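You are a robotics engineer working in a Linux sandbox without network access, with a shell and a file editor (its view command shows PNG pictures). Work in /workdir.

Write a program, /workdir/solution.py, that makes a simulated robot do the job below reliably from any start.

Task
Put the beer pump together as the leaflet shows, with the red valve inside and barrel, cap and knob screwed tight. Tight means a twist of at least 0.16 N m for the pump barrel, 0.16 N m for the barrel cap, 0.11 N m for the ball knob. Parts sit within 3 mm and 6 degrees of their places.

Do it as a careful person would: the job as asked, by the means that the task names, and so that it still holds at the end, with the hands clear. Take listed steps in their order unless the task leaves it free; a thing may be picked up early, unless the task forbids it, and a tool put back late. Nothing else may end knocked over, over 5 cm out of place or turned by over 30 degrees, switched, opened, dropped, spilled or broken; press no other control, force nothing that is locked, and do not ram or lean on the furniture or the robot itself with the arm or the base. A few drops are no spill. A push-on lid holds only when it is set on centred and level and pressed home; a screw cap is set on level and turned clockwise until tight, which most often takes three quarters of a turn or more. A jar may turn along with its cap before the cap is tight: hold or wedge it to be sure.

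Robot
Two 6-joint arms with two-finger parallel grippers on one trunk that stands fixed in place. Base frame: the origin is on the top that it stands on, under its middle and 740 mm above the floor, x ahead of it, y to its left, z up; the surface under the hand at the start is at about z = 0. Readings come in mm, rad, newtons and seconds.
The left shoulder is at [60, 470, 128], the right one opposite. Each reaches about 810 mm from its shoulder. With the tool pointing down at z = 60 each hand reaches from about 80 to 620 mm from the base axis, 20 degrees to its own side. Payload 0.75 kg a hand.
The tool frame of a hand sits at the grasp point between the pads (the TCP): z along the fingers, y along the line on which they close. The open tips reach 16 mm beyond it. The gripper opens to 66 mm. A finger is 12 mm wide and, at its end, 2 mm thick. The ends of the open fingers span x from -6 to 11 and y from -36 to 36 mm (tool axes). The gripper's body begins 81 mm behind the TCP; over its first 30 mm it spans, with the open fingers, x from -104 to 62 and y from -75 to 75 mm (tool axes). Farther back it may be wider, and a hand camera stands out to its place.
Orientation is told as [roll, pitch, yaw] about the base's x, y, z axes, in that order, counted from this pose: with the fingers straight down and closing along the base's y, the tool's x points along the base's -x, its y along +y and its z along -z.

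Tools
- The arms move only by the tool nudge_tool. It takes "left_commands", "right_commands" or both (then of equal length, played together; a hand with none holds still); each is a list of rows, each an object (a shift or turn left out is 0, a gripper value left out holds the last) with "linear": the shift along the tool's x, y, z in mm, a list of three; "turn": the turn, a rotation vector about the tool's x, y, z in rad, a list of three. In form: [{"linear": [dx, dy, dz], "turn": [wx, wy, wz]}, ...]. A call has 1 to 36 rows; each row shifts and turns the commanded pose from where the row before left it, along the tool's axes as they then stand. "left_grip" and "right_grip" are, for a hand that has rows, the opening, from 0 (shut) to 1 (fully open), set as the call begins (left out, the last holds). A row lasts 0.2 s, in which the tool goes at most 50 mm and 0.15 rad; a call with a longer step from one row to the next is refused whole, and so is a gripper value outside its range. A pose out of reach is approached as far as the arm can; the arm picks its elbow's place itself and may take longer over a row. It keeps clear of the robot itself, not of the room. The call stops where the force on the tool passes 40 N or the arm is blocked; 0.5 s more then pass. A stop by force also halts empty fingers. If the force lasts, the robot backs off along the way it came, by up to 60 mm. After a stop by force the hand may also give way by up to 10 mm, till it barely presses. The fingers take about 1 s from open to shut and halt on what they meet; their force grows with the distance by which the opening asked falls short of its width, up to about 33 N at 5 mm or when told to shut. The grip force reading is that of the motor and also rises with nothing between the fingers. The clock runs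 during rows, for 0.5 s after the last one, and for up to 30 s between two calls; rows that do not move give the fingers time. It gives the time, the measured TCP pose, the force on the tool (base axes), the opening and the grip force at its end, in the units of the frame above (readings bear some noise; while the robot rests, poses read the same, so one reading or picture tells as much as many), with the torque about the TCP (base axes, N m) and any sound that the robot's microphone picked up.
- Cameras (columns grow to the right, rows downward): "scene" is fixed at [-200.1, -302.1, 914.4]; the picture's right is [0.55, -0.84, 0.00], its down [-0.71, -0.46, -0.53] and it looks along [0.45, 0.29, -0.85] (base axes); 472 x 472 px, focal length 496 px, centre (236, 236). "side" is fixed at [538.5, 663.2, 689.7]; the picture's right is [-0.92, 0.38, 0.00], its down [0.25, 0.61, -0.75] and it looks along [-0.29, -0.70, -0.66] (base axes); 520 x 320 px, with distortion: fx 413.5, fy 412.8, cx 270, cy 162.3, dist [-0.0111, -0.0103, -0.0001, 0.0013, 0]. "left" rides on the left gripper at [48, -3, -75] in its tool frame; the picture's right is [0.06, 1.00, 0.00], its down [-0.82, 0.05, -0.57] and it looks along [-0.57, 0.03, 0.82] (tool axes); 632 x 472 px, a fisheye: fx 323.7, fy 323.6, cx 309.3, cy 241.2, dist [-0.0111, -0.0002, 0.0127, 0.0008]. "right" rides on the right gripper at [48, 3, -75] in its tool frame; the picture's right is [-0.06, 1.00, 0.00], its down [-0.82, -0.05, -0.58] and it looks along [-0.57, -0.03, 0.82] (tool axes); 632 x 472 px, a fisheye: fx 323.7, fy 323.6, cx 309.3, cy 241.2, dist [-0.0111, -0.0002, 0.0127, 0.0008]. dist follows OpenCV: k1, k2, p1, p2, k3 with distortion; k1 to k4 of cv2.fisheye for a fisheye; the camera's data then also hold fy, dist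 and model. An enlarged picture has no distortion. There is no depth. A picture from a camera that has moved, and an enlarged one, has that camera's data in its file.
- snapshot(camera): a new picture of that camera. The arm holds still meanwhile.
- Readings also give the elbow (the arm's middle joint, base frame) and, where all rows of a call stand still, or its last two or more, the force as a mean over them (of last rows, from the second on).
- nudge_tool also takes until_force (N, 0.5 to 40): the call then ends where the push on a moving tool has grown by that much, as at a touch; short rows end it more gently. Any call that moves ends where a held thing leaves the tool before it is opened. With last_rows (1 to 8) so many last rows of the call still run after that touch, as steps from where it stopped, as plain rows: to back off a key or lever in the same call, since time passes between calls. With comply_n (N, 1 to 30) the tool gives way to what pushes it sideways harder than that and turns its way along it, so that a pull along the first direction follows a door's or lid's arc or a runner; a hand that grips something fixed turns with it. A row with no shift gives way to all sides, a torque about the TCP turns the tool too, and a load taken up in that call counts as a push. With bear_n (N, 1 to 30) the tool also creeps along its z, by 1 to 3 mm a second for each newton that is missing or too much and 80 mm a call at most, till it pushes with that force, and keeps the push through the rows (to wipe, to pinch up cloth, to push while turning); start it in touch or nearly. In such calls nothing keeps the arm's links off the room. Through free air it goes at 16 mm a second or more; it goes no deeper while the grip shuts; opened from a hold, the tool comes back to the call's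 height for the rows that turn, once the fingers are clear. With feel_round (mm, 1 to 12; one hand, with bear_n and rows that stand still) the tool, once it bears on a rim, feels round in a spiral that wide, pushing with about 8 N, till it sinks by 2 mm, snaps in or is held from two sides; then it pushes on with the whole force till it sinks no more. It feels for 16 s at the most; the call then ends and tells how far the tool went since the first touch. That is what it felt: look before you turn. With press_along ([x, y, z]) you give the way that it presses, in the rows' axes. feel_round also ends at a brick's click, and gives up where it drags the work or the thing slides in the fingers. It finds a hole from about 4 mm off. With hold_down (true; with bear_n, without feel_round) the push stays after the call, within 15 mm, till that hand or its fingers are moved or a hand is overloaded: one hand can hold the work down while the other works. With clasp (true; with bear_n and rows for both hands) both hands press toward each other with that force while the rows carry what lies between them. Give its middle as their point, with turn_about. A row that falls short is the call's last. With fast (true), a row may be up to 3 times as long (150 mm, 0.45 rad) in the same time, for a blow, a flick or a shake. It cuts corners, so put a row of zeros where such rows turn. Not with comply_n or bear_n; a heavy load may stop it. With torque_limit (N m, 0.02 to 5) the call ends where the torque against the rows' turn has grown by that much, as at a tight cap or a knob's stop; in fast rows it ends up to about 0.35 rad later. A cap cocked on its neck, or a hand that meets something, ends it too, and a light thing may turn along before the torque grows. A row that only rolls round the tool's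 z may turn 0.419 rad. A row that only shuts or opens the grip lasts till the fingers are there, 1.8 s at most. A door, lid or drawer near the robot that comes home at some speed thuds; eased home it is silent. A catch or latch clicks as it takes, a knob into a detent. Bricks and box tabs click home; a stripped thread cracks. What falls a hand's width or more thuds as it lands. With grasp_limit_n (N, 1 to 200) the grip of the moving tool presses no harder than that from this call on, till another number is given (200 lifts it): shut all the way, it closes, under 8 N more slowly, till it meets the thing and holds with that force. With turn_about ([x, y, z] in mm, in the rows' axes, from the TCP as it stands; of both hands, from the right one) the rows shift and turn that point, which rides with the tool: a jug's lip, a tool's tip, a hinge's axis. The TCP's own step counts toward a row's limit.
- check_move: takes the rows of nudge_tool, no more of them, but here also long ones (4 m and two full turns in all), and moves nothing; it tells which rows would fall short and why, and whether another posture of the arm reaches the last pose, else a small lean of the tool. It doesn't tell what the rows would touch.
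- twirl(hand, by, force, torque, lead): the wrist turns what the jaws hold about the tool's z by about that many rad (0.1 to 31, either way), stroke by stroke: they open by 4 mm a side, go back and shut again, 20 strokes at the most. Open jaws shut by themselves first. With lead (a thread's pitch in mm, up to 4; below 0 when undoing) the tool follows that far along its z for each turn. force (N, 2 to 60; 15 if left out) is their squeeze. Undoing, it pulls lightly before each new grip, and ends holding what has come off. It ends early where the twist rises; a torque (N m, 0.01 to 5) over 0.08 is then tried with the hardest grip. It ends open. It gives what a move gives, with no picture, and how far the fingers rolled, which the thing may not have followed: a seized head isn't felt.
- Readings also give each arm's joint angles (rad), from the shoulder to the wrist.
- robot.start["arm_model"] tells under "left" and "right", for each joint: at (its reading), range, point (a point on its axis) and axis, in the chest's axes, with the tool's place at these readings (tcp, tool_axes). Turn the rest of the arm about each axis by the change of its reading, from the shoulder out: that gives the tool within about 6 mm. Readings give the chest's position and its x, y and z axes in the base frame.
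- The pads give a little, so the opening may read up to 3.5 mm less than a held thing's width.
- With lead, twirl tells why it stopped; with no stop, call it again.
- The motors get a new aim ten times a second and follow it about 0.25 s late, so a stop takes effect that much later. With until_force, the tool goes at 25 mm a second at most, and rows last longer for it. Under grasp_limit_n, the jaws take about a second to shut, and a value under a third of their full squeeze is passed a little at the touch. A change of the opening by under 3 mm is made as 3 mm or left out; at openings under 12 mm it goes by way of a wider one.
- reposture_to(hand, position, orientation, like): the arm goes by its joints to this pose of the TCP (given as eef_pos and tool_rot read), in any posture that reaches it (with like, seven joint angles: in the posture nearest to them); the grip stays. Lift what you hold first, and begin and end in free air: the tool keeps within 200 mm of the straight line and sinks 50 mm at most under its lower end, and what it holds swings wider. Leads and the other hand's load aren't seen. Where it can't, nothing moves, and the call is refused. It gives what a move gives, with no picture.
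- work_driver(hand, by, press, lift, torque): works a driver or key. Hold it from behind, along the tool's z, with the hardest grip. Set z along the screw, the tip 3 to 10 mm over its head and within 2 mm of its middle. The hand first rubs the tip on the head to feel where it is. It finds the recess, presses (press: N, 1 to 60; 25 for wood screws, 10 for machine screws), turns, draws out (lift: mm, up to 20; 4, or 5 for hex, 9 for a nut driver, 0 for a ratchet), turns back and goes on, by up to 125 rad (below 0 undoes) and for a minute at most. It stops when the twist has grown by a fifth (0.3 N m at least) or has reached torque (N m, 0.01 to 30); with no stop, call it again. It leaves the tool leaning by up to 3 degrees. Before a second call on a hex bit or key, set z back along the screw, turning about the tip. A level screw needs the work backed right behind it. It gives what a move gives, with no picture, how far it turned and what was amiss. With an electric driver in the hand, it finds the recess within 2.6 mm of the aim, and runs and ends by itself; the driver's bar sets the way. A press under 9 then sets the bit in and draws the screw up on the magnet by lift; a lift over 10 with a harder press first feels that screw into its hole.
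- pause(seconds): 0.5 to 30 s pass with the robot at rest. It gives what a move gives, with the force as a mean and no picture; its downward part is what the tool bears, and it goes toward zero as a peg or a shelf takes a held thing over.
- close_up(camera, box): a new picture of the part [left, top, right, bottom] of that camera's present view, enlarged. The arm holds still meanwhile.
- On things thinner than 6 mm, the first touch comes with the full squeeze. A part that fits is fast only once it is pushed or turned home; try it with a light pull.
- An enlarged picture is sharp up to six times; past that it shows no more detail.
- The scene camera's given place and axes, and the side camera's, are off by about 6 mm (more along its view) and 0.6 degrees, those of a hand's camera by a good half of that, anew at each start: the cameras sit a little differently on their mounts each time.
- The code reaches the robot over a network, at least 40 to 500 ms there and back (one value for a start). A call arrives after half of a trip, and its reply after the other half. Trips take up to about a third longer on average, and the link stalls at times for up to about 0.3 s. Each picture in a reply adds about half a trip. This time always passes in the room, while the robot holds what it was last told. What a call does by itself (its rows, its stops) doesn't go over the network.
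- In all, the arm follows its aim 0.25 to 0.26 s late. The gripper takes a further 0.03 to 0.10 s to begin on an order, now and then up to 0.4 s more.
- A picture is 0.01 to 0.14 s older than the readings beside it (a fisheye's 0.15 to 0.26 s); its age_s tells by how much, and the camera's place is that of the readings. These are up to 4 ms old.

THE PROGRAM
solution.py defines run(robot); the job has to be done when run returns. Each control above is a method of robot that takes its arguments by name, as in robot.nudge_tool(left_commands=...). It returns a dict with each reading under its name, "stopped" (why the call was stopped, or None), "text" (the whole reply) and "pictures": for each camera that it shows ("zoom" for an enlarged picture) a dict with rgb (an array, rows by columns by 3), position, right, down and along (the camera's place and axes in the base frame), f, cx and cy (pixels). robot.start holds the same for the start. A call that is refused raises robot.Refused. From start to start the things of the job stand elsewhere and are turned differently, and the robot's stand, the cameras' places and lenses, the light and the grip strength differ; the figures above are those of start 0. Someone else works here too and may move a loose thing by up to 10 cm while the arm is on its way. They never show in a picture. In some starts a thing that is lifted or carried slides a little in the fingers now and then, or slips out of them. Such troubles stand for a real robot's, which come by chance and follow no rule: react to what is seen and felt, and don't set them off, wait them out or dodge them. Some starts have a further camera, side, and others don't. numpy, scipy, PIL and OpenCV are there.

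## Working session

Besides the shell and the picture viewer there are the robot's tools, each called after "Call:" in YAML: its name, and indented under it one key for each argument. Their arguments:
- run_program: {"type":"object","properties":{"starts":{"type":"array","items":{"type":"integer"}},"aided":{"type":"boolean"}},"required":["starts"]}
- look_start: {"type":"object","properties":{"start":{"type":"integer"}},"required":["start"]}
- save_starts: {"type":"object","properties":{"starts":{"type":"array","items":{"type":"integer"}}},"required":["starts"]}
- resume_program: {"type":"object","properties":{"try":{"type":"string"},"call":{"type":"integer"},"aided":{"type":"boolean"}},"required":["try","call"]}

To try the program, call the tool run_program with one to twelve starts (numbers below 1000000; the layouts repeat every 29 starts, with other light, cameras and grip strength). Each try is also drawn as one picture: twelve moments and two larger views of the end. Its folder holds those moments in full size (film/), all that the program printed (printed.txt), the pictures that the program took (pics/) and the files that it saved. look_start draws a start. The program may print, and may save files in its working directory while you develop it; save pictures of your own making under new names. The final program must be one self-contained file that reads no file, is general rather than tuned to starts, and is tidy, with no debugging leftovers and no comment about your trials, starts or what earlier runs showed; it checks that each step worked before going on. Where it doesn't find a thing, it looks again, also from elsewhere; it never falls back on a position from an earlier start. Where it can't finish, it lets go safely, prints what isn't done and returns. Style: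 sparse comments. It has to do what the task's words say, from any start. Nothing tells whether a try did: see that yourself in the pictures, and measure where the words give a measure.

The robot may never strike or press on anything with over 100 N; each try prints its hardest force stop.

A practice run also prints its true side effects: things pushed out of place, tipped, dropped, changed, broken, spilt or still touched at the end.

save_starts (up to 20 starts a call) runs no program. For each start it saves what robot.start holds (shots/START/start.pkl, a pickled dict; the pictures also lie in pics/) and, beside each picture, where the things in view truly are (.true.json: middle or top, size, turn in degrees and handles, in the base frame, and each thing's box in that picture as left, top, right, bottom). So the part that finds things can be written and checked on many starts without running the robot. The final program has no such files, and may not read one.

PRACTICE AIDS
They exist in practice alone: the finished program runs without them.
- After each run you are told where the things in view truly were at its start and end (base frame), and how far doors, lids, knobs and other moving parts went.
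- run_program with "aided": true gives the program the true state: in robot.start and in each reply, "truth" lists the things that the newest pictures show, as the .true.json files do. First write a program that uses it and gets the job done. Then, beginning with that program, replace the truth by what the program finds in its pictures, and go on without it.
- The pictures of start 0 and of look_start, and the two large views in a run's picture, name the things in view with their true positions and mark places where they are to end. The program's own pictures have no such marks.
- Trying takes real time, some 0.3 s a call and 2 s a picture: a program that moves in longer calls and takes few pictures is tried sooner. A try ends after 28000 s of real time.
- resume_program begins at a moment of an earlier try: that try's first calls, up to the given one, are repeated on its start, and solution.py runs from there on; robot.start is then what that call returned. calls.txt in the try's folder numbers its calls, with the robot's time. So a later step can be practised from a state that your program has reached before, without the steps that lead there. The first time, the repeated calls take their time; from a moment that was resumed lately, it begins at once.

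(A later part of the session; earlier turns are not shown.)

```bash
cd /workdir && awk '/== ck barrel /,/== ck plunger/' runs/033_start13/trace.txt | cut -c1-165 | sed -n '/line up/,$p' | head -105
```

```text
   >> line up 0.96 0.60 [-0.75 -0.14  0.09]
195 nudge left=3 t=476.0 | l p [170.1 140.2 208.2] z [ 0.1 -0.9] F [ 1.  -1.2  0.9] tw -0.01 q6 2.74 w 37.4
196 pause seconds=0.7 t=477.4 | l p [170.  140.3 207.9] z [ 0.1 -0.8] F [ 0.1 -0.7  0.7] tw 0.02 q6 2.74 w 37.4
197 nudge left=1 t=478.4 | l p [169.2 140.  206.3] z [ 0.  -0.9] F [ 1.1 -1.   0.6] tw 0.03 q6 2.74 w 37.4
198 pause seconds=0.7 t=479.9 | l p [168.8 140.  205.9] z [ 0.  -0.8] F [ 0.7 -0.6  0.6] tw -0.01 q6 2.74 w 37.4
199 nudge left=1 t=480.8 | l p [168.3 142.1 204.9] z [-0.3 -0.1] F [-1.   0.5 -1. ] tw 0.07 q6 2.73 w 37.4
200 pause seconds=0.7 t=482.2 | l p [168.3 142.2 204.7] z [-0.3 -0.1] F [ 0.1  0.1 -0.1] tw 0.04 q6 2.73 w 37.4
201 nudge left=1 t=483.2 | l p [169.2 140.2 204.5] z [ 0.  -0.6] F [ 0.8 -0.1 -1. ] tw -0.03 q6 2.73 w 37.4
202 pause seconds=0.7 t=484.6 | l p [169.1 140.2 204.3] z [ 0.  -0.6] F [ 0.3 -0.1 -0.6] tw -0.01 q6 2.73 w 37.4
203 nudge left=1 t=485.6 | l p [168.9 141.  204.6] z [-0.1 -0.3] F [ 0.7  0.  -4.4] tw -0.06 q6 2.74 w 37.4
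204 pause seconds=0.7 t=487.0 | l p [169.  140.8 205. ] z [-0.1 -0.4] F [-0.2 -0.4 -4.2] tw -0.04 q6 2.74 w 37.4
205 nudge left=4 t=488.6 | l p [169.5 139.2 195.2] z [-0.1 -0.6] F [-0.3 -0.6  1.1] tw -0.03 q6 2.74 w 37.4
206 pause seconds=0.7 t=490.0 | l p [169.5 139.4 194.9] z [-0.1 -0.6] F [-0.  -0.6  0.4] tw 0.00 q6 2.74 w 37.4
   >>   lower 16 16.6 [ 0.3  -1.39]
207 nudge left=1 t=491.0 | l p [169.3 140.2 194. ] z [-0.2 -0.4] F [ 0.1 -1.9 -0.2] tw -0.02 q6 2.74 w 37.4
208 pause seconds=0.7 t=492.4 | l p [169.3 140.4 193.7] z [-0.2 -0.3] F [ 0.5 -2.  -0. ] tw -0.05 q6 2.74 w 37.4
209 nudge left=4 t=493.9 | l p [169.8 140.6 186.2] z [-0.1 -0.6] F [-0.3 -0.6  0.1] tw -0.02 q6 2.74 w 37.4
210 pause seconds=0.7 t=495.4 | l p [169.8 140.7 185.8] z [-0.1 -0.6] F [-0.1 -0.3  0.6] tw 0.00 q6 2.74 w 37.4
   >>   lower 6.5 7.5 [ 0.61 -0.05]
211 nudge left=3 t=496.7 | l p [169.9 140.1 184.4] z [-0.1 -0.6] F [1.8 1.  9.2] tw -0.10 q6 2.74 w 37.4
212 pause seconds=0.7 t=498.1 | l p [169.9 140.1 184.4] z [-0.1 -0.6] F [1.  0.8 9.3] tw -0.01 q6 2.74 w 37.4
   >>   lower 2.5 6.1 [ 0.7  -0.77]
213 pause seconds=0.5 t=499.4 | l p [169.9 140.1 184.4] z [-0.1 -0.6] F [1.2 0.8 8.9] tw -0.06 q6 2.74 w 37.4
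   >> == ck barrel_on call 213 pics 45 cpu 145
214 nudge right=19 right_grip=0.576 t=504.2 | r p [190.5  54.9  59.5] z [-21.   43.1] F [ 0.9 -0.2  2.2] tw -0.01 q6 -2.03 w 37.8
215 nudge right=2 t=505.4 | r p [197.3  66.9  53.9] z [-19.8  44. ] F [ -1.4 -16.2   9.5] tw -0.05 q6 -2.05 w 36.9
216 nudge right=4 t=506.9 | r p [202.7  88.9  38.4] z [-18.3  44.6] F [ 1.8 -4.5  2.7] tw 0.02 q6 -2.03 w 38.6
217 pause seconds=0.7 t=508.4 | r p [202.5  89.3  38.1] z [-18.3  44.6] F [ 1.5 -4.4  2.2] tw 0.01 q6 -2.03 w 38.6
218 nudge right=1 t=509.3 | r p [202.1  89.2  37. ] z [-18.5  44.6] F [ 4.3 -1.   2.9] tw 0.01 q6 -2.05 w 39.1
219 pause seconds=0.7 t=510.7 | r p [201.9  89.3  36.9] z [-18.5  44.6] F [ 5.  -1.   3.5] tw 0.01 q6 -2.05 w 39.1
220 nudge right=1 t=511.7 | r p [201.6  89.2  36.7] z [-18.6  44.6] F [ 4.9 -2.5  5. ] tw 0.11 q6 -2.04 w 39.5
221 pause seconds=0.7 t=513.2 | r p [201.5  89.2  36.4] z [-18.6  44.5] F [ 5.2 -1.8  4.1] tw 0.10 q6 -2.04 w 39.3
222 nudge right=1 t=514.1 | r p [201.4  89.6  36.1] z [-18.6  44.5] F [ 7.5 -0.3  2.9] tw -0.01 q6 -2.04 w 39.3
223 pause seconds=0.7 t=515.5 | r p [201.1  89.7  36. ] z [-18.6  44.6] F [ 7.7 -0.4  3.3] tw 0.01 q6 -2.05 w 39.3
224 nudge right=1 t=516.5 | r p [196.3  90.1  34.9] z [-19.1  44.4] F [9.  1.6 1.7] tw 0.09 q6 -2.06 w 39.3
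225 pause seconds=0.7 t=517.9 | r p [196.   90.1  34.7] z [-19.1  44.4] F [8.3 1.7 2.6] tw 0.14 q6 -2.06 w 39.5
226 nudge right=1 t=518.9 | r p [178.4  92.1  32.6] z [-20.5  43.3] F [ 4.9 -1.7 -1.8] tw 0.01 q6 -2.03 w 39.1
227 pause seconds=0.7 t=520.3 | r p [178.4  92.2  32.7] z [-20.5  43.3] F [ 4.4 -1.6 -2.1] tw 0.03 q6 -2.03 w 39.0
228 nudge right=1 t=521.2 | r p [177.9  93.6  34.5] z [-20.6  43.6] F [ 1.4  0.7 -1.3] tw -0.03 q6 -2.05 w 38.4
229 pause seconds=0.7 t=522.7 | r p [177.8  93.7  34.7] z [-20.6  43.6] F [ 2.1  0.4 -1.9] tw 0.01 q6 -2.05 w 38.4
230 nudge right=1 right_grip=0.0 t=524.0 | r p [181.1  93.9  35.6] z [-20.3  43.9] F [ 3.1  1.9 -0.5] tw -0.15 q6 -2.05 w 16.5
231 pause seconds=0.7 t=525.4 | r p [181.   93.9  35.6] z [-20.3  43.9] F [3.1 2.4 0. ] tw -0.16 q6 -2.05 w 16.5
   >> close right pump body width 16.5 [-4.16  7.65  5.36]
232 nudge left=3 t=526.8 | l p [165.  138.5 183.8] z [-0.4 -1. ] F [-0.5  0.2 11.6] tw -0.00 q6 2.74 w 37.4
233 nudge torque_limit=0.2 left=35 t=534.5 | l p [164.3 138.8 181.1] z [-0.6 -0.7] F [ 0.6 -1.5  8.6] tw 0.08 q6 -2.79 w 37.4
234 pause seconds=0.7 t=536.0 | l p [164.3 138.8 181.1] z [-0.6 -0.7] F [ 0.  -1.9  9.6] tw 0.05 q6 -2.79 w 37.4
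   >>   stroke 5.5 rise 2.9 twist 0.05 False [-4.58 -1.4 ]
235 nudge left=3 t=537.3 | l p [164.4 138.7 181.1] z [-0.4 -0.8] F [ 0.4 -1.4  8.1] tw -0.08 q6 -2.79 w 37.4
236 pause seconds=0.7 t=538.8 | l p [164.4 138.7 181.1] z [-0.4 -0.8] F [ 0.2 -1.8  8.5] tw -0.04 q6 -2.79 w 37.4
237 nudge left=1 left_grip=0.894 t=539.9 | l p [163.2 139.2 179.6] z [-0.9 -0.8] F [ 0.3 -0.9  2.5] tw 0.04 q6 -2.79 w 58.5
238 pause seconds=0.7 t=541.4 | l p [163.2 139.4 179.3] z [-0.9 -0.8] F [-0.2 -0.3  1.4] tw 0.03 q6 -2.79 w 58.5
239 nudge left=14 t=544.9 | l p [163.  139.5 176.9] z [-0.9 -0.3] F [ 0.6 -0.6  0.1] tw -0.05 q6 2.79 w 58.5
240 pause seconds=0.7 t=546.3 | l p [163.  139.6 176.9] z [-1.1 -0.3] F [-0.2  0.9  0.2] tw -0.03 q6 2.79 w 58.5
241 nudge left=1 t=547.3 | l p [169.8 141.7 182.5] z [-0.1  0.3] F [-1.7  2.9 -2.2] tw 0.07 q6 2.79 w 58.5
242 pause seconds=0.7 t=548.7 | l p [170.8 141.8 183.2] z [0.2 0.4] F [-1.5  3.3 -2.1] tw 0.05 q6 2.79 w 58.5
243 nudge left=1 t=549.7 | l p [170.1 140.4 184.2] z [-0.2  0.2] F [-1.7  3.5 -2.1] tw 0.03 q6 2.78 w 58.5
244 pause seconds=0.7 t=551.1 | l p [170.1 140.2 184.4] z [-0.1  0.1] F [-1.3  3.8 -2. ] tw -0.01 q6 2.79 w 58.5
245 nudge left=1 t=552.0 | l p [170.1 140.  184.5] z [-0.1  0.1] F [ 0.   0.1 -0.5] tw -0.02 q6 2.79 w 58.5
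246 pause seconds=0.7 t=553.4 | l p [170.1 140.  184.5] z [-0.1  0.1] F [ 0.2  0.  -0.3] tw -0.02 q6 2.78 w 58.5
247 nudge left=1 t=554.4 | l p [168.2 140.2 184.2] z [-0.7  0.1] F [-0.1  0.2 -1.2] tw 0.05 q6 2.78 w 58.5
248 pause seconds=0.7 t=555.8 | l p [168.2 140.2 184.3] z [-0.7  0.1] F [-0.3  0.4 -0.6] tw 0.05 q6 2.78 w 58.5
249 nudge left=1 left_grip=0.0 t=557.2 | l p [164.5 139.4 184.6] z [-1.1  0.1] F [-1.1 -0.  -0.1] tw 0.04 q6 2.78 w 36.5
250 pause seconds=0.7 t=558.6 | l p [164.5 139.4 184.6] z [-1.1  0.1] F [-2.2  0.7 -0. ] tw 0.05 q6 2.78 w 36.5
251 nudge left=3 t=559.9 | l p [163.5 139.4 184.3] z [-1.   0.3] F [-2.1  1.9  8.9] tw -0.00 q6 2.78 w 36.5
252 nudge torque_limit=0.2 left=35 t=567.7 | l p [162.5 138.7 181.8] z [-1.1  1. ] F [-1.3 -1.3  5.2] tw 0.09 q6 -2.79 w 36.5
253 pause seconds=0.7 t=569.1 | l p [162.3 138.7 181.7] z [-1.1  1. ] F [-1.5 -1.6  7.6] tw 0.05 q6 -2.80 w 36.3
   >>   stroke 11.1 rise 0.7 twist 0.05 False [-6.59 -1.52]
254 nudge left=3 t=570.5 | l p [162.1 138.7 181.7] z [-1.1  1. ] F [-2.8  2.   1.8] tw 0.02 q6 -2.79 w 36.3
255 pause seconds=0.7 t=571.9 | l p [162.1 138.7 181.7] z [-1.1  1. ] F [-1.7  2.   1.6] tw 0.02 q6 -2.79 w 36.3
256 nudge left=1 left_grip=0.894 t=573.1 | l p [162.5 139.4 181. ] z [-1.1  1.4] F [-0.8  2.4 -0.2] tw 0.02 q6 -2.80 w 59.3
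257 pause seconds=0.7 t=574.5 | l p [162.6 139.3 181. ] z [-1.1  1.4] F [-0.6  2.  -0.3] tw -0.01 q6 -2.80 w 59.3
258 nudge left=14 t=578.1 | l p [162.4 138.4 180.1] z [-1.1  1.3] F [0.7 0.5 1.5] tw -0.07 q6 2.79 w 59.3
259 pause seconds=0.7 t=579.6 | l p [162.1 138.4 180. ] z [-1.2  1.3] F [ 0.1 -0.2  1.1] tw -0.04 q6 2.80 w 59.3
260 nudge left=1 t=580.5 | l p [169.4 138.7 177.8] z [-0.2  0.5] F [ 0.8 -5.3  0.9] tw 0.08 q6 2.79 w 59.3
261 pause seconds=0.7 t=582.0 | l p [169.9 138.7 177.7] z [-0.1  0.3] F [ 1.2 -4.3  1.1] tw 0.05 q6 2.78 w 59.3
262 nudge left=1 t=582.9 | l p [168.1 140.2 178.9] z [-0.2  0.6] F [ 0.8 -3.8 -0.3] tw 0.05 q6 2.78 w 59.3
263 pause seconds=0.7 t=584.4 | l p [167.9 140.4 179. ] z [-0.2  0.6] F [ 1.1 -3.1 -0. ] tw 0.03 q6 2.78 w 59.3
264 nudge left=1 t=585.3 | l p [169.  139.9 181.7] z [ 0.  -0.3] F [ 1.7 -4.4  1.5] tw -0.04 q6 2.78 w 59.3
265 pause seconds=0.7 t=586.7 | l p [169.  140.  181.6] z [ 0.  -0.3] F [ 1.3 -4.4  1.1] tw -0.03 q6 2.78 w 59.3
266 nudge left=1 left_grip=0.0 t=588.6 | l p [165.4 139.4 182.3] z [-0.1 -0.3] F [-0.9 -4.2  1.3] tw 0.03 q6 2.79 w 37.4
267 pause seconds=0.7 t=590.0 | l p [165.4 139.5 182.3] z [-0.2 -0.4] F [-1.5 -4.6  1.8] tw 0.03 q6 2.79 w 37.4
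268 nudge left=3 t=591.4 | l p [164.4 139.1 182.1] z [-0.3 -0.4] F [-2.1  1.5  8.2] tw 0.03 q6 2.79 w 37.4
269 nudge torque_limit=0.2 left=35 t=599.1 | l p [161.4 138.9 179.7] z [-0.6  0.1] F [-1.3  1.9  4.7] tw 0.07 q6 -2.79 w 37.2
270 pause seconds=0.7 t=600.6 | l p [161.4 138.9 179.7] z [-0.6  0.1] F [-2.8  1.4  6. ] tw 0.05 q6 -2.79 w 37.2
   >>   stroke 16.7 rise -0.7 twist 0.05 False [-7.5  -1.34]
271 nudge left=3 t=601.9 | l p [161.3 138.9 179.7] z [-0.7  0.2] F [-0.8  2.9  1.6] tw 0.01 q6 -2.79 w 37.2
272 pause seconds=0.7 t=603.3 | l p [161.2 138.9 179.7] z [-0.7  0.2] F [-1.6  2.3  1.2] tw 0.02 q6 -2.79 w 37.2
273 nudge left=1 left_grip=0.894 t=604.9 | l p [161.1 138.8 179.3] z [-0.7  0.3] F [-1.1  1.9  0.6] tw 0.03 q6 -2.79 w 59.3
274 pause seconds=0.7 t=606.3 | l p [161.1 138.8 179.2] z [-0.7  0.3] F [-0.8  1.8 -0. ] tw 0.02 q6 -2.79 w 59.3
275 nudge left=14 t=609.9 | l p [161.  138.4 178.5] z [-0.6  0.3] F [-0.1 -0.1  1. ] tw -0.03 q6 2.79 w 59.3
276 pause seconds=0.7 t=611.3 | l p [161.1 138.4 178.5] z [-0.6  0.4] F [0.  1.  0.2] tw -0.08 q6 2.79 w 59.3
277 nudge left=1 t=612.2 | l p [169.4 139.9 178.6] z [0.  0.2] F [ 0.7 -3.4  1.7] tw -0.01 q6 2.77 w 59.3
278 pause seconds=0.7 t=613.7 | l p [169.9 139.7 178.4] z [0.1 0.2] F [ 0.8 -3.4  1.1] tw 0.00 q6 2.77 w 59.3
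279 nudge left=1 t=614.6 | l p [169.4 140.7 178.2] z [0.  0.4] F [-0.1 -3.3  1.7] tw 0.01 q6 2.77 w 59.3
280 pause seconds=0.7 t=616.0 | l p [169.3 140.9 178. ] z [-0.1  0.4] F [ 1.2 -3.3  1. ] tw 0.03 q6 2.77 w 59.3
281 nudge left=1 t=617.0 | l p [168.3 140.7 177.8] z [-0.3  0.3] F [ 0.5 -2.5  1.2] tw 0.02 q6 2.77 w 59.3
282 pause seconds=0.7 t=618.4 | l p [168.3 140.8 177.8] z [-0.3  0.3] F [ 0.3 -2.   0.5] tw 0.06 q6 2.77 w 59.3
283 nudge left=1 t=619.4 | l p [169.  140.1 177.8] z [-0.1  0.1] F [ 0.  -1.7  1.3] tw 0.01 q6 2.77 w 59.3
284 pause seconds=0.7 t=620.8 | l p [169.2 139.6 177.6] z [-0.1 -0.1] F [ 0.6 -2.8  1.2] tw 0.05 q6 2.77 w 59.3
285 nudge left=1 left_grip=0.0 t=622.1 | l p [164.5 138.8 177.6] z [-0.7  0. ] F [-1.5 -2.3  1.2] tw -0.01 q6 2.77 w 37.2
286 pause seconds=0.7 t=623.6 | l p [164.5 138.9 177.6] z [-0.6  0. ] F [-2.1 -1.7  0.5] tw -0.05 q6 2.77 w 37.2
287 nudge left=3 t=624.9 | l p [164.1 138.8 177.4] z [-0.7  0. ] F [-1.9  0.3  6. ] tw -0.00 q6 2.77 w 37.2
288 nudge torque_limit=0.2 left=36 t=633.7 | l p [162.5 137.5 176. ] z [-0.7 -0. ] F [ 0.5 -1.   0.7] tw -0.25 q6 0.37 w 36.5 STOP stopped in row 31 (left hand): the
289 pause seconds=0.7 t=635.1 | l p [162.4 137.5 176. ] z [-0.7 -0. ] F [ 0.2 -0.3  0.2] tw -0.23 q6 0.37 w 36.5
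   >>   stroke 19.1 rise -2.1 twist -0.23 True [-6.52 -2.78]
```

```bash
cd /workdir && ls && wc -l src/* && cat build.sh && cat src/d_arm.py
```

```text
__pycache__
build.sh
dev.py
exp
old
ov.py
ovs.py
pics
runs
sheet.py
shots
show.py
solution.py
src
start0
v
  181 src/a_kin.py
  310 src/b_fit.py
  136 src/c_shapes.py
  386 src/d_arm.py
  124 src/e_world.py
  237 src/f_senses.py
  189 src/g_handling.py
  434 src/h_pump.py
 1997 total
#!/bin/bash
cd /workdir; cat src/*.py "$@" > solution.py; python -m py_compile solution.py

# ---------------------------------------------------------------- the arms

MOUNT = {"left": Pose([48, -3, -74.5], rot([-0.4905, -0.4612, 1.4597])),
         "right": Pose([48, 3, -74.5], rot([-0.4687, -0.4979, 1.5745]))}
# What may differ between the readings and the true arm: joint zeros, give under weight, camera mount, foot.
ERROR_SPREAD = vec(0.025, 0.02, 0.02, 0.06, 0.045, 0.045, 0.001, 0.0015, 0.01, 0.01,
                   2.5, 2.5, 2.5, 0.005, 0.005, 0.005, 2.5, 2.5, 1.5, 0.002, 0.002)
# How far the joints trail their aims: by friction (rad), under the arm's weight and under a push (rad per N m).
FRICTION = vec(4.9, 8.5, 7.0, 2.0, 3.0, 5.0) * 1e-3
SAG = vec(0, 2.3, 2.4, 0, 0, 0) * 1e-3
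GIVE = vec(18, 4, 4, 28, 13, 70) * 1e-3
MIDDLE = vec(1.0, 0.3, 1.4, 0.0, 1.45, 0.9)
OPENING, BODY_WEIGHT = 66.0, 5.5
TIPS = vec((-4, 0, 16), (8.5, 0, 16))
FINGER = vec((-4, -1.5, 18), (8.5, -1.5, 18), (-4, 4, 18), (8.5, 4, 18), (-13, -1.5, -8), (13, -1.5, -8),
             (-17, -1.5, -82), (19, -1.5, -82), (-17, 42, -46), (19, 42, -46), (-17, 42, -82), (19, 42, -82))


def true_joints(hand, errors, q):
    return q + errors[:6] + np.r_[0, errors[6:10], 0] * gravity(hand, q)


def foot(hand, errors):
    R = rot(np.r_[errors[19:21], 0])
    return Pose(shoulder(hand) - R @ shoulder(hand) + errors[16:19], R)


def true_cameras(hand, errors, q):
    p, R = chain(hand, true_joints(hand, errors, q))[:2]
    F, M = foot(hand, errors), nudged(MOUNT[hand], errors[10:16])
    return F(p + R @ M.p), F.R @ R @ M.R


def hand_balls(width):
    """Balls (x, y, z, radius in the tool frame) that cover a hand; the first ten are the fingers."""
    finger = [(2, 3, 9, 6), (2, 6, -4, 9), (2, 10, -21, 13), (0, 16, -44, 19), (0, 15, -68, 20)]
    return np.array([(x, s * (width / 2 + y), z, r) for x, y, z, r in finger for s in (1, -1)]
                    + [(x, y, -100, 22) for x in (-18, 18) for y in (-56, -19, 19, 56)]
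                    + [(48, 0, -80, 17), (-48, 0, -115, 26), (-82, 0, -108, 31), (0, 0, -150, 42), (0, 0, -200, 48)])


class Arm:
    def __init__(self, world, hand):
        self.world, self.hand = world, hand
        self.errors = np.zeros(len(ERROR_SPREAD))
        self.slack = np.zeros(6)
        self.held = self.steadies = None
        self.update(world.start)
        self.resync()

    def update(self, reply):
        h = self.hand
        R = Rotation.from_euler("xyz", reply[h + "_tool_rot"]).as_matrix() @ DOWNWARD
        self.read = Pose(reply[h + "_eef_pos"], R)
        self.q = self.joints_of(self.read, np.delete(reply[h + "_joint angles"], 2))
        self.width = float(reply[h + "_grip_width"])
        self.twist = -float(reply[h + "_wrist_torque"] @ self.read.z)

    def joints_of(self, read, near):
        q = inverse(self.hand, read.p, read.R, near[4] < 0)
        return q if np.abs(q - near).max() < 0.15 else np.array(near, float)

    def droop(self, q, load=None):
        """How far the joints yield to the arm's weight and to a load (N), by default the one it holds."""
        if load is None:
            load = BODY_WEIGHT if self.held and self.held.part is self.world.body else 0.0
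        own = gravity(self.hand, q)
        return SAG * own + GIVE * (gravity(self.hand, q, load) - own)

    def resync(self):
        self.aim = forward(self.hand, self.q - self.droop(self.q))
        self.slack[:] = 0

    def pose_at(self, q):
        return foot(self.hand, self.errors) @ forward(self.hand, true_joints(self.hand, self.errors, q))

    @property
    def pose(self):
        return self.pose_at(self.q)

    @property
    def mount(self):
        return nudged(MOUNT[self.hand], self.errors[10:16])

    def postures(self, poses):
        """The joint readings at which the tool truly has each of these poses."""
        back = foot(self.hand, self.errors).inv()
        t = inverse(self.hand, back([pose.p for pose in poses]), back.R @ np.array([pose.R for pose in poses]))
        q = 2 * t - true_joints(self.hand, self.errors, t)
        return q + t - true_joints(self.hand, self.errors, q)

    def solve(self, pose, margin=0.05):
        q = self.postures([pose])[0]
        return q if leeway(q) > margin else None

    def balls(self, Q, width=None, load=True, slim=0.0):
        """Balls that cover the arm and its load, at each of these postures; slim thins the fingertips."""
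        p, R, elbow, wrist, _ = chain(self.hand, true_joints(self.hand, self.errors, np.atleast_2d(Q)))
        B = hand_balls(self.width if width is None else width)
        B[:4, 3] -= slim
        if self.held and load:
            B = np.r_[B, self.held.part.placed(self.held.pose)]
        links = [wrist + t * (elbow - wrist) for t in (0.15, 0.3, 0.47, 0.64, 0.82, 1)]
        links += [elbow + t * (shoulder(self.hand) - elbow) for t in (0.2, 0.4, 0.6)]
        X = np.concatenate([p[:, None] + B[:, :3] @ R.transpose(0, 2, 1), np.stack(links, 1)], 1)
        return foot(self.hand, self.errors)(X), np.r_[B[:, 3], 50, 44, 32, 32, 34, 44, 38, 34, 34]

    def room(self, Q, skip=(), **how):
        """How far the arm stays from everything at each posture (mm)."""
        return np.concatenate([self.world.clearance(self, *self.balls(Q[k:k + 100], **how), skip)
                               for k in range(0, len(Q), 100)])

    # ---- moving

    def command(self, poses, grip=None, **options):
        rows, at = [], self.aim
        for pose in poses:
            d = at.inv() @ pose
            rows.append({"linear": d.p.tolist(), "turn": rotvec(d.R).tolist()})
            at = pose
        options[self.hand + "_commands"] = rows
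        if grip is not None:
            options[self.hand + "_grip"] = float(np.clip(grip / OPENING, 0, 1))
        reply = self.world.call("nudge_tool", **options)
        self.aim = at
        if reply["stopped"] or norm(at.p - self.read.p) > 60:
            self.resync()
        return reply

    def aims(self, path, step, ease):
        """Rows for a path of postures, each led by as much as friction and weight hold the joints back."""
        path = np.array([self.q] + list(path))
        P, R = chain(self.hand, path)[:2]
        cost = np.maximum(np.linalg.norm(np.diff(P, axis=0), axis=1) / step, np.abs(np.diff(path, axis=0)).max(1) / 0.22)
        turn = np.linalg.norm(Rotation.from_matrix(R[1:] @ R[:-1].transpose(0, 2, 1)).as_rotvec(), axis=1)
        length = np.r_[0, np.cumsum(np.maximum(cost, turn / min(0.115, step / 200)) + 1e-9)]
        pace = np.ones(int(np.ceil(length[-1] + (1.0 if ease and length[-1] > 0.6 else 0))))
        if ease and len(pace) > 1:
            pace[[0, -1]] = 0.5
        marks = np.cumsum(pace) / pace.sum() * length[-1]
        Q = np.stack([np.interp(marks, length, path[:, j]) for j in range(6)], 1)
        lead = np.clip(self.joints_of(self.aim, self.q) - self.q + self.droop(self.q) - self.slack, -FRICTION, FRICTION)
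        out, joint = [], self.q
        for q in Q:
            moving = np.abs(q - joint) > 0.0007
            lead = np.where(moving, FRICTION * np.sign(q - joint), lead)
            joint = np.where(moving, q, joint)
            out.append(q + lead - self.droop(q) + self.slack)
        poses, at = [], self.aim
        for q in out:
            d = offset(forward(self.hand, q), at)
            n = int(max(norm(d[:3]) / 48, norm(d[3:]) / 0.147)) + 1
            poses += [nudged(at, d * (k + 1) / n) for k in range(n)]
            at = poses[-1]
        return poses, np.abs(Q - self.q).max(0) > 0.0007

    def follow(self, path, step=36.0, grip=None, ease=True, learn=True, **options):
        poses, moved = self.aims(path, step, ease)
        for k in range(0, len(poses), 36):
            reply = self.command(poses[k:k + 36], grip, **options)
            if reply["stopped"]:
                return reply
        miss = path[-1] - self.q
        if learn and np.abs(miss).max() > 0.06:
            self.resync()
        elif learn:
            self.slack += 0.55 * miss * moved
            if np.abs(self.slack).max() > 0.03:
                self.aim = forward(self.hand, self.joints_of(self.aim, self.q) - self.slack)
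                self.slack[:] = 0
        return reply

    def straight(self, a, b):
        d = offset(b, a)
        n = int(max(norm(d[:3]) / 8, norm(d[3:]) / 0.04)) + 1
        path = self.postures([nudged(a, d * (k + 1) / n) for k in range(n)])
        return list(path) if leeway(path).min() > 0.005 else None

    def line(self, pose, step=25.0, **options):
        path = self.straight(self.pose, pose)
        if path is None:
            raise Trouble("the %s arm can't reach" % self.hand)
        return self.follow(path, step, **options)

    def settle(self, pose, tolerance=0.7, point=(0, 0, 0), tries=6):
        """Corrects until that point of the tool is in its place; the last bit by the wrist, which sticks least."""
        for k in range(tries):
            self.world.rest()
            now, wrist = self.pose, self.pose.at(-HAND)
            has, wants = now(point) - wrist, pose(point) - wrist
            trimmed = Pose(wrist, swing(has, wants)) @ now.moved(-wrist)
            q = self.solve(trimmed, 0.005)
            if q is None or abs(norm(has) - norm(wants)) > 1.5 + 0.15 * k or norm(offset(pose, trimmed)[3:]) > 0.02:
                self.line(pose, ease=False)
            elif angle(has, wants) * norm(has) > tolerance * (1 + 0.1 * k):
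                self.follow([np.r_[self.q[:3], q[3:]]], ease=False)
            else:
                return
        self.world.rest()

    def route(self, goal, skip=(), want=22.0):
        """A clear way through joint space, or None."""
        ends = self.room([self.q, goal], skip)

        def leg(a, b):
            return a + np.linspace(0, 1, int(np.abs(b - a).max() / 0.025) + 2)[:, None] * (b - a)

        def clear(a, b, more=0.0):
            Q = leg(a, b)
            need = np.minimum(want + more, np.minimum(ends[0] - 1.5 + 35 * np.abs(Q - self.q).max(1),
                                                      ends[1] - 1.5 + 35 * np.abs(Q - goal).max(1)))
            return bool(np.all(self.room(Q, skip) >= need))

        def raised(q, by):
            pose = self.pose_at(q)
            return self.solve(pose.moved(UP * by + 0.25 * by * (shoulder(self.hand) - pose.p) * (1, 1, 0) / 500))

        # An empty hand takes longer trips high, over whatever may have been moved since it was seen.
        X, radii = self.balls([self.q, goal])
        far = norm((X[0, 0] - X[1, 0])[:2]) > 70 and not self.held
        rises = [np.maximum(top - (X[..., 2] - radii).min(1), 0) for top in (205, 130, 70) if far]
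        rises += [(0, 0), (0, 60), (60, 0), (60, 60), (0, 140), (140, 0), (140, 140), (220, 0), (0, 220), (220, 220)]
        ways = ([self.q] + [raised(q, h) for q, h in zip((self.q, goal), both) if h] + [goal] for both in rises)
        ways = [way for way in ways if all(q is not None for q in way)]
        # A load may slide down in the fingers, so it gets more room where there is some.
        way = next((way for more in ((16, 0) if self.held else (0,)) for way in ways
                    if all(clear(a, b, more) for a, b in zip(way, way[1:]))), None) or self.search(goal, clear)
        return way and list(np.concatenate([leg(a, b)[1:] for a, b in zip(way, way[1:])]))

    def search(self, goal, clear):
        rng = self.world.rng
        low = np.maximum(np.minimum(self.q, goal) - vec(0.7, 0.9, 0.9, 0.6, 0.7, 1.0), Q_LOW + 0.1)
        high = np.minimum(np.maximum(self.q, goal) + vec(0.7, 0.4, 0.5, 0.6, 0.7, 1.0), Q_HIGH - 0.1)
        trees = [[[self.q]], [[goal]]]
        for k in range(900):
            grow, other = trees[k % 2], trees[1 - k % 2]
            to = rng.uniform(low, high)
            branch = min(grow, key=lambda w: norm(w[-1] - to))
            to = branch[-1] + (to - branch[-1]) * min(1, rng.uniform(0.1, 0.7) / norm(to - branch[-1]))
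            if leeway(to) < 0.05 or not clear(branch[-1], to):
                continue
            grow.append(branch + [to])
            near = min(other, key=lambda w: norm(w[-1] - to))
            if clear(to, near[-1]):
                way = grow[-1] + near[::-1] if k % 2 == 0 else near + grow[-1][::-1]
                short = [way.pop(0)]
                while way:
                    j = max(i for i in range(len(way)) if i == 0 or clear(short[-1], way[i]))
                    short.append(way[j])
                    way = way[j + 1:]
                return short
        return None

    def go(self, pose, skip=(), step=36.0, grip=None):
        goal = pose if isinstance(pose, np.ndarray) else self.solve(pose)
        if goal is None:
            raise Trouble("the %s arm can't reach" % self.hand)
        for _ in range(3):
            path = self.route(goal, skip) or self.route(goal, skip, 10.0)
            if not path:
                raise Trouble("the %s arm has no clear way" % self.hand)
            reply = self.follow(path, step, None if self.held else grip)
            self.check_hold()
            if not reply["stopped"] and np.abs(goal - self.q).max() < 0.05:
                return
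        raise Trouble("the %s arm doesn't get there" % self.hand)

    def check_hold(self):
        if self.held and self.width < min(0.5 * self.held.width, self.held.width - 6.5):
            part, self.held = self.held.part, None
            part.lose(self.pose.p)
            raise Trouble("the %s slipped out of the fingers" % part.name)

    def grip(self, width):
        opening = width > self.width
        self.command([self.aim], width)
        self.world.rest()
        if opening:
            self.resync()

    def press(self, force):
        """Bears straight down with about that force on what the tool touches."""
        change = offset(forward(self.hand, self.q - self.droop(self.q, -force)), self.aim)
        self.command([nudged(self.aim, change * k / 3) for k in (1, 2, 3)])

    def roll(self, by, rate, **options):
        """Rolls the tool, clockwise if it points down. Tells whether it was stopped."""
        rows = int(np.ceil(abs(by) / rate))
        for k in range(0, rows, 36):
            if self.command(spun(self.aim, np.arange(1, min(rows - k, 36) + 1) * by / rows), **options)["stopped"]:
                return True
        return False

    @property
    def rolled(self):
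        return -SIDE[self.hand] * self.q[5]

    # ---- looking

    @staticmethod
    def fingers(width):
        return [(FINGER + (0, width / 2, 0)) * (1, s, 1) for s in (1, -1)]

    def view_of(self, pic):
        view = View(pic)
        view.arm = self
        view.q = self.q = self.joints_of(view.told @ MOUNT[self.hand].inv(), self.q)
        view.at = self.pose @ self.mount
        return view.behind(self.world.robot_balls(self), map(self.pose, self.fingers(self.width)))

    def snapshot(self):
        self.world.rest()
        return self.view_of(self.world.call("snapshot", camera=self.hand)["pictures"][self.hand])

    def close_up(self, balls, spare):
        self.world.rest()
        lens = View(self.world.start["pictures"][self.hand], self.pose @ self.mount)
        px = lens.project(balls[:, None, :3] + (balls[:, None, 3:] + spare) * np.r_[lens.at.R.T[:2], -lens.at.R.T[:2]])
        low, high, size = px.min((0, 1)), px.max((0, 1)), vec(lens.w, lens.h)
        middle, half = np.clip((low + high) / 2, 35, size - 35), np.maximum((high - low) / 2, 35)
        box = [int(x) for x in np.r_[np.maximum(middle - half, 0), np.minimum(middle + half, size)]]
        return self.view_of(self.world.call("close_up", camera=self.hand, box=box)["pictures"]["zoom"])


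class Calibration:
    """Works out both arms' errors from their cameras' sights of the pump body standing on the table."""

    def __init__(self, arms):
        self.arms = list(arms)
        self.stands, self.sights = [], []

    def new_stand(self, pose):
        self.stands.append(vec(pose.p[0], pose.p[1], bearing(pose.R[:, 0])))

    @property
    def body(self):
        x, y, yaw = self.stands[-1]
        return Pose([x, y, 0], about(2, yaw))

    def add(self, view, found):
        spread = np.linalg.inv(4 * found.info + 1e-9 * np.eye(6)) + np.diag(np.repeat([0.2, 0.002], 3) ** 2)
        weight = np.linalg.cholesky(np.linalg.inv(spread)).T
        pose = max(spun(found.pose, (0, np.pi)), key=lambda pose: pose.R[:, 0] @ self.body.R[:, 0])
        self.sights.append((view.arm, view.q, len(self.stands) - 1, view.at.inv() @ pose, weight))

    def count(self, arm):
        return sum(sight[0] is arm for sight in self.sights)

    def solve(self):
        """Updates the arms and the body's stands, leaving out sights that disagree with the rest."""
        n = len(ERROR_SPREAD)
        before = np.array(self.stands)

        def misses(x):
            stands = before + x[2 * n:].reshape(-1, 3) * (10, 10, 0.1)
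            out = np.zeros((len(self.sights), 6))
            for k, arm in enumerate(self.arms):
                own = [i for i, s in enumerate(self.sights) if s[0] is arm]
                if own:
                    _, q, stand, seen, weight = zip(*(self.sights[i] for i in own))
                    p, R = true_cameras(arm.hand, x[k * n:k * n + n] * ERROR_SPREAD, np.array(q))
                    at = stands[list(stand)]
                    shift = p + np.einsum("nij,nj->ni", R, [s.p for s in seen]) - at * (1, 1, 0)
                    turn = rotvec(R @ np.array([s.R for s in seen]) @ about(2, -at[:, 2]))
                    out[own] = np.einsum("nij,nj->ni", np.array(weight), np.c_[shift, turn])
            return out

        def residuals(x):
            m = misses(x)
            m = m / (1 + (m * m).sum(1, keepdims=True) / 60) ** 0.3
            # The tool's place is read nearly right in the middle of the work space.
            level = [(foot(a.hand, e) @ forward(a.hand, true_joints(a.hand, e, q))).p - forward(a.hand, q).p
                     for a, e, q in zip(self.arms, x[:2 * n].reshape(2, n) * ERROR_SPREAD, [MIDDLE] * 2)]
            return np.r_[m.ravel(), x[:2 * n], 0.1 * x[2 * n:], np.ravel(level) / 7]

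        start = np.r_[np.concatenate([a.errors / ERROR_SPREAD for a in self.arms]), np.zeros(before.size)]
        x = least_squares(residuals, start, method="lm", max_nfev=15 * len(start)).x
        wrong = np.linalg.norm(misses(x), axis=1)
        print("cal", wrong.round(0))  #dbg
        if wrong.max(initial=0) > 25:
            del self.sights[np.argmax(wrong)]
            return self.solve()
        for k, arm in enumerate(self.arms):
            arm.errors = x[k * n:k * n + n] * ERROR_SPREAD
        self.stands = list(before + x[2 * n:].reshape(-1, 3) * (10, 10, 0.1))
```

```bash
cd /workdir && cat src/g_handling.py
```

```text
# ---------------------------------------------------------------- picking up and setting down

LIFT = 40.0


class Grip:
    """A part's pose in the tool frame. With no slant the fingers come down along its axis."""

    def __init__(self, part, hold, slant=0.0, frame=Pose()):
        self.part, self.slant = part, slant
        self.height, self.width, depth = hold
        R = about(1, slant) @ DOWNWARD
        self.pose = Pose(vec(0, 0, depth) - self.height * R[:, 2], R) @ frame.inv()
        self.opening = min(self.width + 22, OPENING)
        balls = part.placed(self.pose)
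        between = np.abs(balls[:, 0]) < balls[:, 3] + 14
        self.back = float(np.clip(np.max(balls[between, 3] - balls[between, 2], initial=0) + 28, 45, 85))
        palm = hand_balls(self.width)[10:]
        self.possible = (cdist(balls[:, :3], palm[:, :3]) - balls[:, 3:] - palm[:, 3]).min() > 4

    @property
    def tilt(self):
        return angle(self.pose.z, -UP)

    def backed(self, tool, share=1.0):
        return tool.moved(-share * self.back * tool.z)


# One way to apply a grip: how good it is, the tool's pose, and the part's.
Take = namedtuple("Take", "score arm grip tool face")


def best_of(takes):
    return max(filter(None, takes), key=lambda take: take.score, default=None)


def centred(pose, height):
    """A held part's pose once the closing pads have centred it and squared it up."""
    R = swing(pose.z, pose.z * (1, 0, 1)) @ pose.R
    return Pose(pose.at(height) * (1, 0, 1) - height * R[:, 2], R)


def matched(tool, held, goal):
    """The tool pose nearest to `tool` that gives what it holds the goal's place and axis."""
    R = swing(tool.R @ held.z, goal.z) @ tool.R
    return Pose(goal.p - R @ held.p, R)


class Handling(Senses):
    def faces(self, part, pose):
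        """The poses that are all the same to a grip on the part."""
        if part is self.body:
            return spun(pose, (0, np.pi))
        return spun(pose, [a + b for a in (0, np.pi) for b in (0, 0.15, -0.15)] if lying(pose) else ALL_ROUND)

    def take(self, arm, grip, faces, skip=(), lift=LIFT):
        """The best way to apply this grip to any of the faces; None if all are blocked."""
        held, leave = grip.pose.inv(), 3.5 * (arm.held is grip)
        tools = [face @ held for face in faces]
        keep = [i for i, tool in enumerate(tools) if tool.z[2] < 0.05 + 0.03 * leave and tool(TIPS)[:, 2].min() > 1.2 - leave]
        if not keep or not grip.possible:
            return None
        stages = (lambda t: t, lambda t: grip.backed(t, 0.5), grip.backed, lambda t: t.moved(lift * UP))
        Q = np.stack([arm.postures([stage(tools[i]) for i in keep]) for stage in stages], 1)
        free = leeway(Q).min(1)
        ok = (free > 0.06 - 0.01 * leave) & (np.nan_to_num(np.abs(Q - Q[:, :1]).max((1, 2))) < 0.8)
        if not ok.any():
            return None
        keep, Q, free = np.array(keep)[ok], Q[ok], free[ok]
        skip = (grip.part, self.other(arm)) + skip
        room = arm.room(Q.reshape(-1, 6), skip, width=grip.opening, load=False, slim=5.5).reshape(-1, 4)
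        score = (np.minimum(room[:, 0], 14) + np.minimum(room[:, 1:].min(1), 25)) / 39 + 2 * np.minimum(free, 0.3)
        score -= [abs(tools[i].R[2, 1]) + 0.3 * (1 + tools[i].z[2]) for i in keep] + 0.02 * np.abs(Q[:, 0] - arm.q).max(1)
        ok = room.min(1) > 5 - leave
        k = np.argmax(np.where(ok, score, -9))
        return Take(score[k], arm, grip, tools[keep[k]], faces[keep[k]]) if ok[k] else None

    def close_on(self, arm, grip, tool):
        """Goes in from the backed pose and shuts the fingers. Tells whether they met what they should."""
        arm.line(grip.backed(tool, 0.6))
        arm.line(tool.moved(UP - 3 * tool.z), 12)
        arm.settle(tool, 0.8)
        arm.grip(0)
        print("close", arm.hand, grip.part.name, "width %.1f" % arm.width, tool.inv()(arm.pose.p))  #dbg
        if -6.5 < arm.width - grip.width < 2.5:
            return True
        self.let_go(arm, grip)
        return False

    def let_go(self, arm, grip):
        arm.held = arm.steadies = None
        arm.grip(grip.opening)
        for share in (1, 0.6, 0.3):
            if arm.straight(arm.pose, grip.backed(arm.pose, share)):
                arm.line(grip.backed(arm.pose, share), 14)
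                break

    def grasp(self, arm, grip, face):
        if self.close_on(arm, grip, face @ grip.pose.inv()):
            grip.pose = centred(arm.pose.inv() @ (grip.part.pose if grip.part is self.body else face), grip.height)
            arm.held = grip
        return bool(arm.held)

    def pick(self, take):
        """Tells whether the part is now held; if not, it has at least been looked at anew."""
        _, arm, grip, tool, face = take
        part = grip.part
        self.park(self.other(arm))
        arm.go(grip.backed(tool), grip=grip.opening)
        if not self.inspect(arm, part):
            return False
        if part is self.body:
            face = max(self.faces(part, part.pose), key=lambda f: f.R[:, 0] @ face.R[:, 0])
        else:
            face = Pose(part.pose.p, swing(face.z, part.pose.z) @ face.R)
        if not self.grasp(arm, grip, face):
            part.lose()
            return False
        arm.line(arm.pose.moved(LIFT * UP), 10)
        arm.check_hold()
        return True

    def place(self, arm, faces, insist=False):
        grip, part = arm.held, arm.held.part
        take = self.take(arm, grip, faces)
        if not take:
            raise Trouble("there is no room to set the %s down" % part.name)
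        arm.go(take.tool.moved(LIFT * UP))
        self.inspect_held(arm)
        tool = matched(take.tool, grip.pose, take.face)
        arm.line(tool.moved(4 * UP), 10)
        arm.settle(tool.moved(3 * UP), 1.5)
        arm.line(tool.moved(-0.8 * UP), 3, learn=False)
        self.rest()
        arm.check_hold()
        print("place", part.name, (arm.pose @ grip.pose).p - take.face.p)  #dbg
        if arm.pose.p[2] > tool.p[2] + 6 and not insist:
            arm.line(tool.moved(LIFT * UP), 10)
            raise Trouble("something is in the way under the %s" % part.name)
        arm.press(0)
        part.pose = part.laid(arm.pose @ grip.pose)
        self.let_go(arm, grip)

    def bare_spots(self, part, rest):
        """Where the part would fit in that rest, and how good each place is."""
        X = spots(30)
        spare = self.free_radius(X, (part,)) - 30 - (part.length / 2 if 1 < rest[0] < 2 else part.radius)
        worth = np.minimum(spare, 30) / 60 - np.linalg.norm(X - part.middle(), axis=1) / 1000
        return X[spare > 0], worth[spare > 0]

    def all_ways(self, part, rest, spot):
        spins = (0, np.pi) if 1 < rest[0] < 2 else (0,)
        return [face for yaw in ALL_ROUND for face in spun(part.resting(rest, spot, yaw), spins)]

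    def plan_shift(self, part, rest, merit):
        """How to take the part and where to set it down in that rest, so that merit(pose) is good."""
        now, faces, takes = part.rest_of(part.pose)[0], self.faces(part, part.pose), []
        for slant in np.arange(-23, 24) * 0.12:
            if max(abs(abs(slant) - now), abs(abs(slant) - rest[0])) < 1.35:
                for hold in part.holds:
                    grip = Grip(part, hold, slant)
                    takes += filter(None, (self.take(arm, grip, faces) for arm in self.arms))
        takes = [(take.score - 0.004 * abs(take.grip.height - 0.55 * part.length), take) for take in takes]
        takes = sorted(takes, key=lambda t: -t[0])[:30]
        places = [(worth + merit(part.resting(rest, spot, 0)), spot) for spot, worth in zip(*self.bare_spots(part, rest)) if takes]
        plans, tried = [], 0
        for worth, spot in sorted(places, key=lambda p: -p[0])[:60]:
            if worth < -3 or tried >= 5:
                break
            faces = self.all_ways(part, rest, spot)
            for score, take in takes:
                put = self.take(take.arm, take.grip, faces)
                plans += [(worth + score + put.score, take, faces)] if put else []
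            tried += bool(plans)
        return max(plans, key=lambda plan: plan[0])[1:] if plans else None

    def put_down(self, arm):
        """Sets the load down, any way up that it can rest."""
        part = arm.held.part
        part.pose = arm.pose @ arm.held.pose
        for gap, rest in ((gap, rest) for gap in (0, 4, 10) for rest in part.rests):
            X, worth = self.bare_spots(part, rest)
            for spot in X[np.argsort(self.rng.uniform(0, 0.2, len(X)) - worth)[:40]]:
                faces = [face.moved(gap * UP) for face in self.all_ways(part, rest, spot)]
                if self.take(arm, arm.held, faces):
                    return self.place(arm, faces, insist=True)
        raise Trouble("there is no room to set the %s down" % part.name)
```

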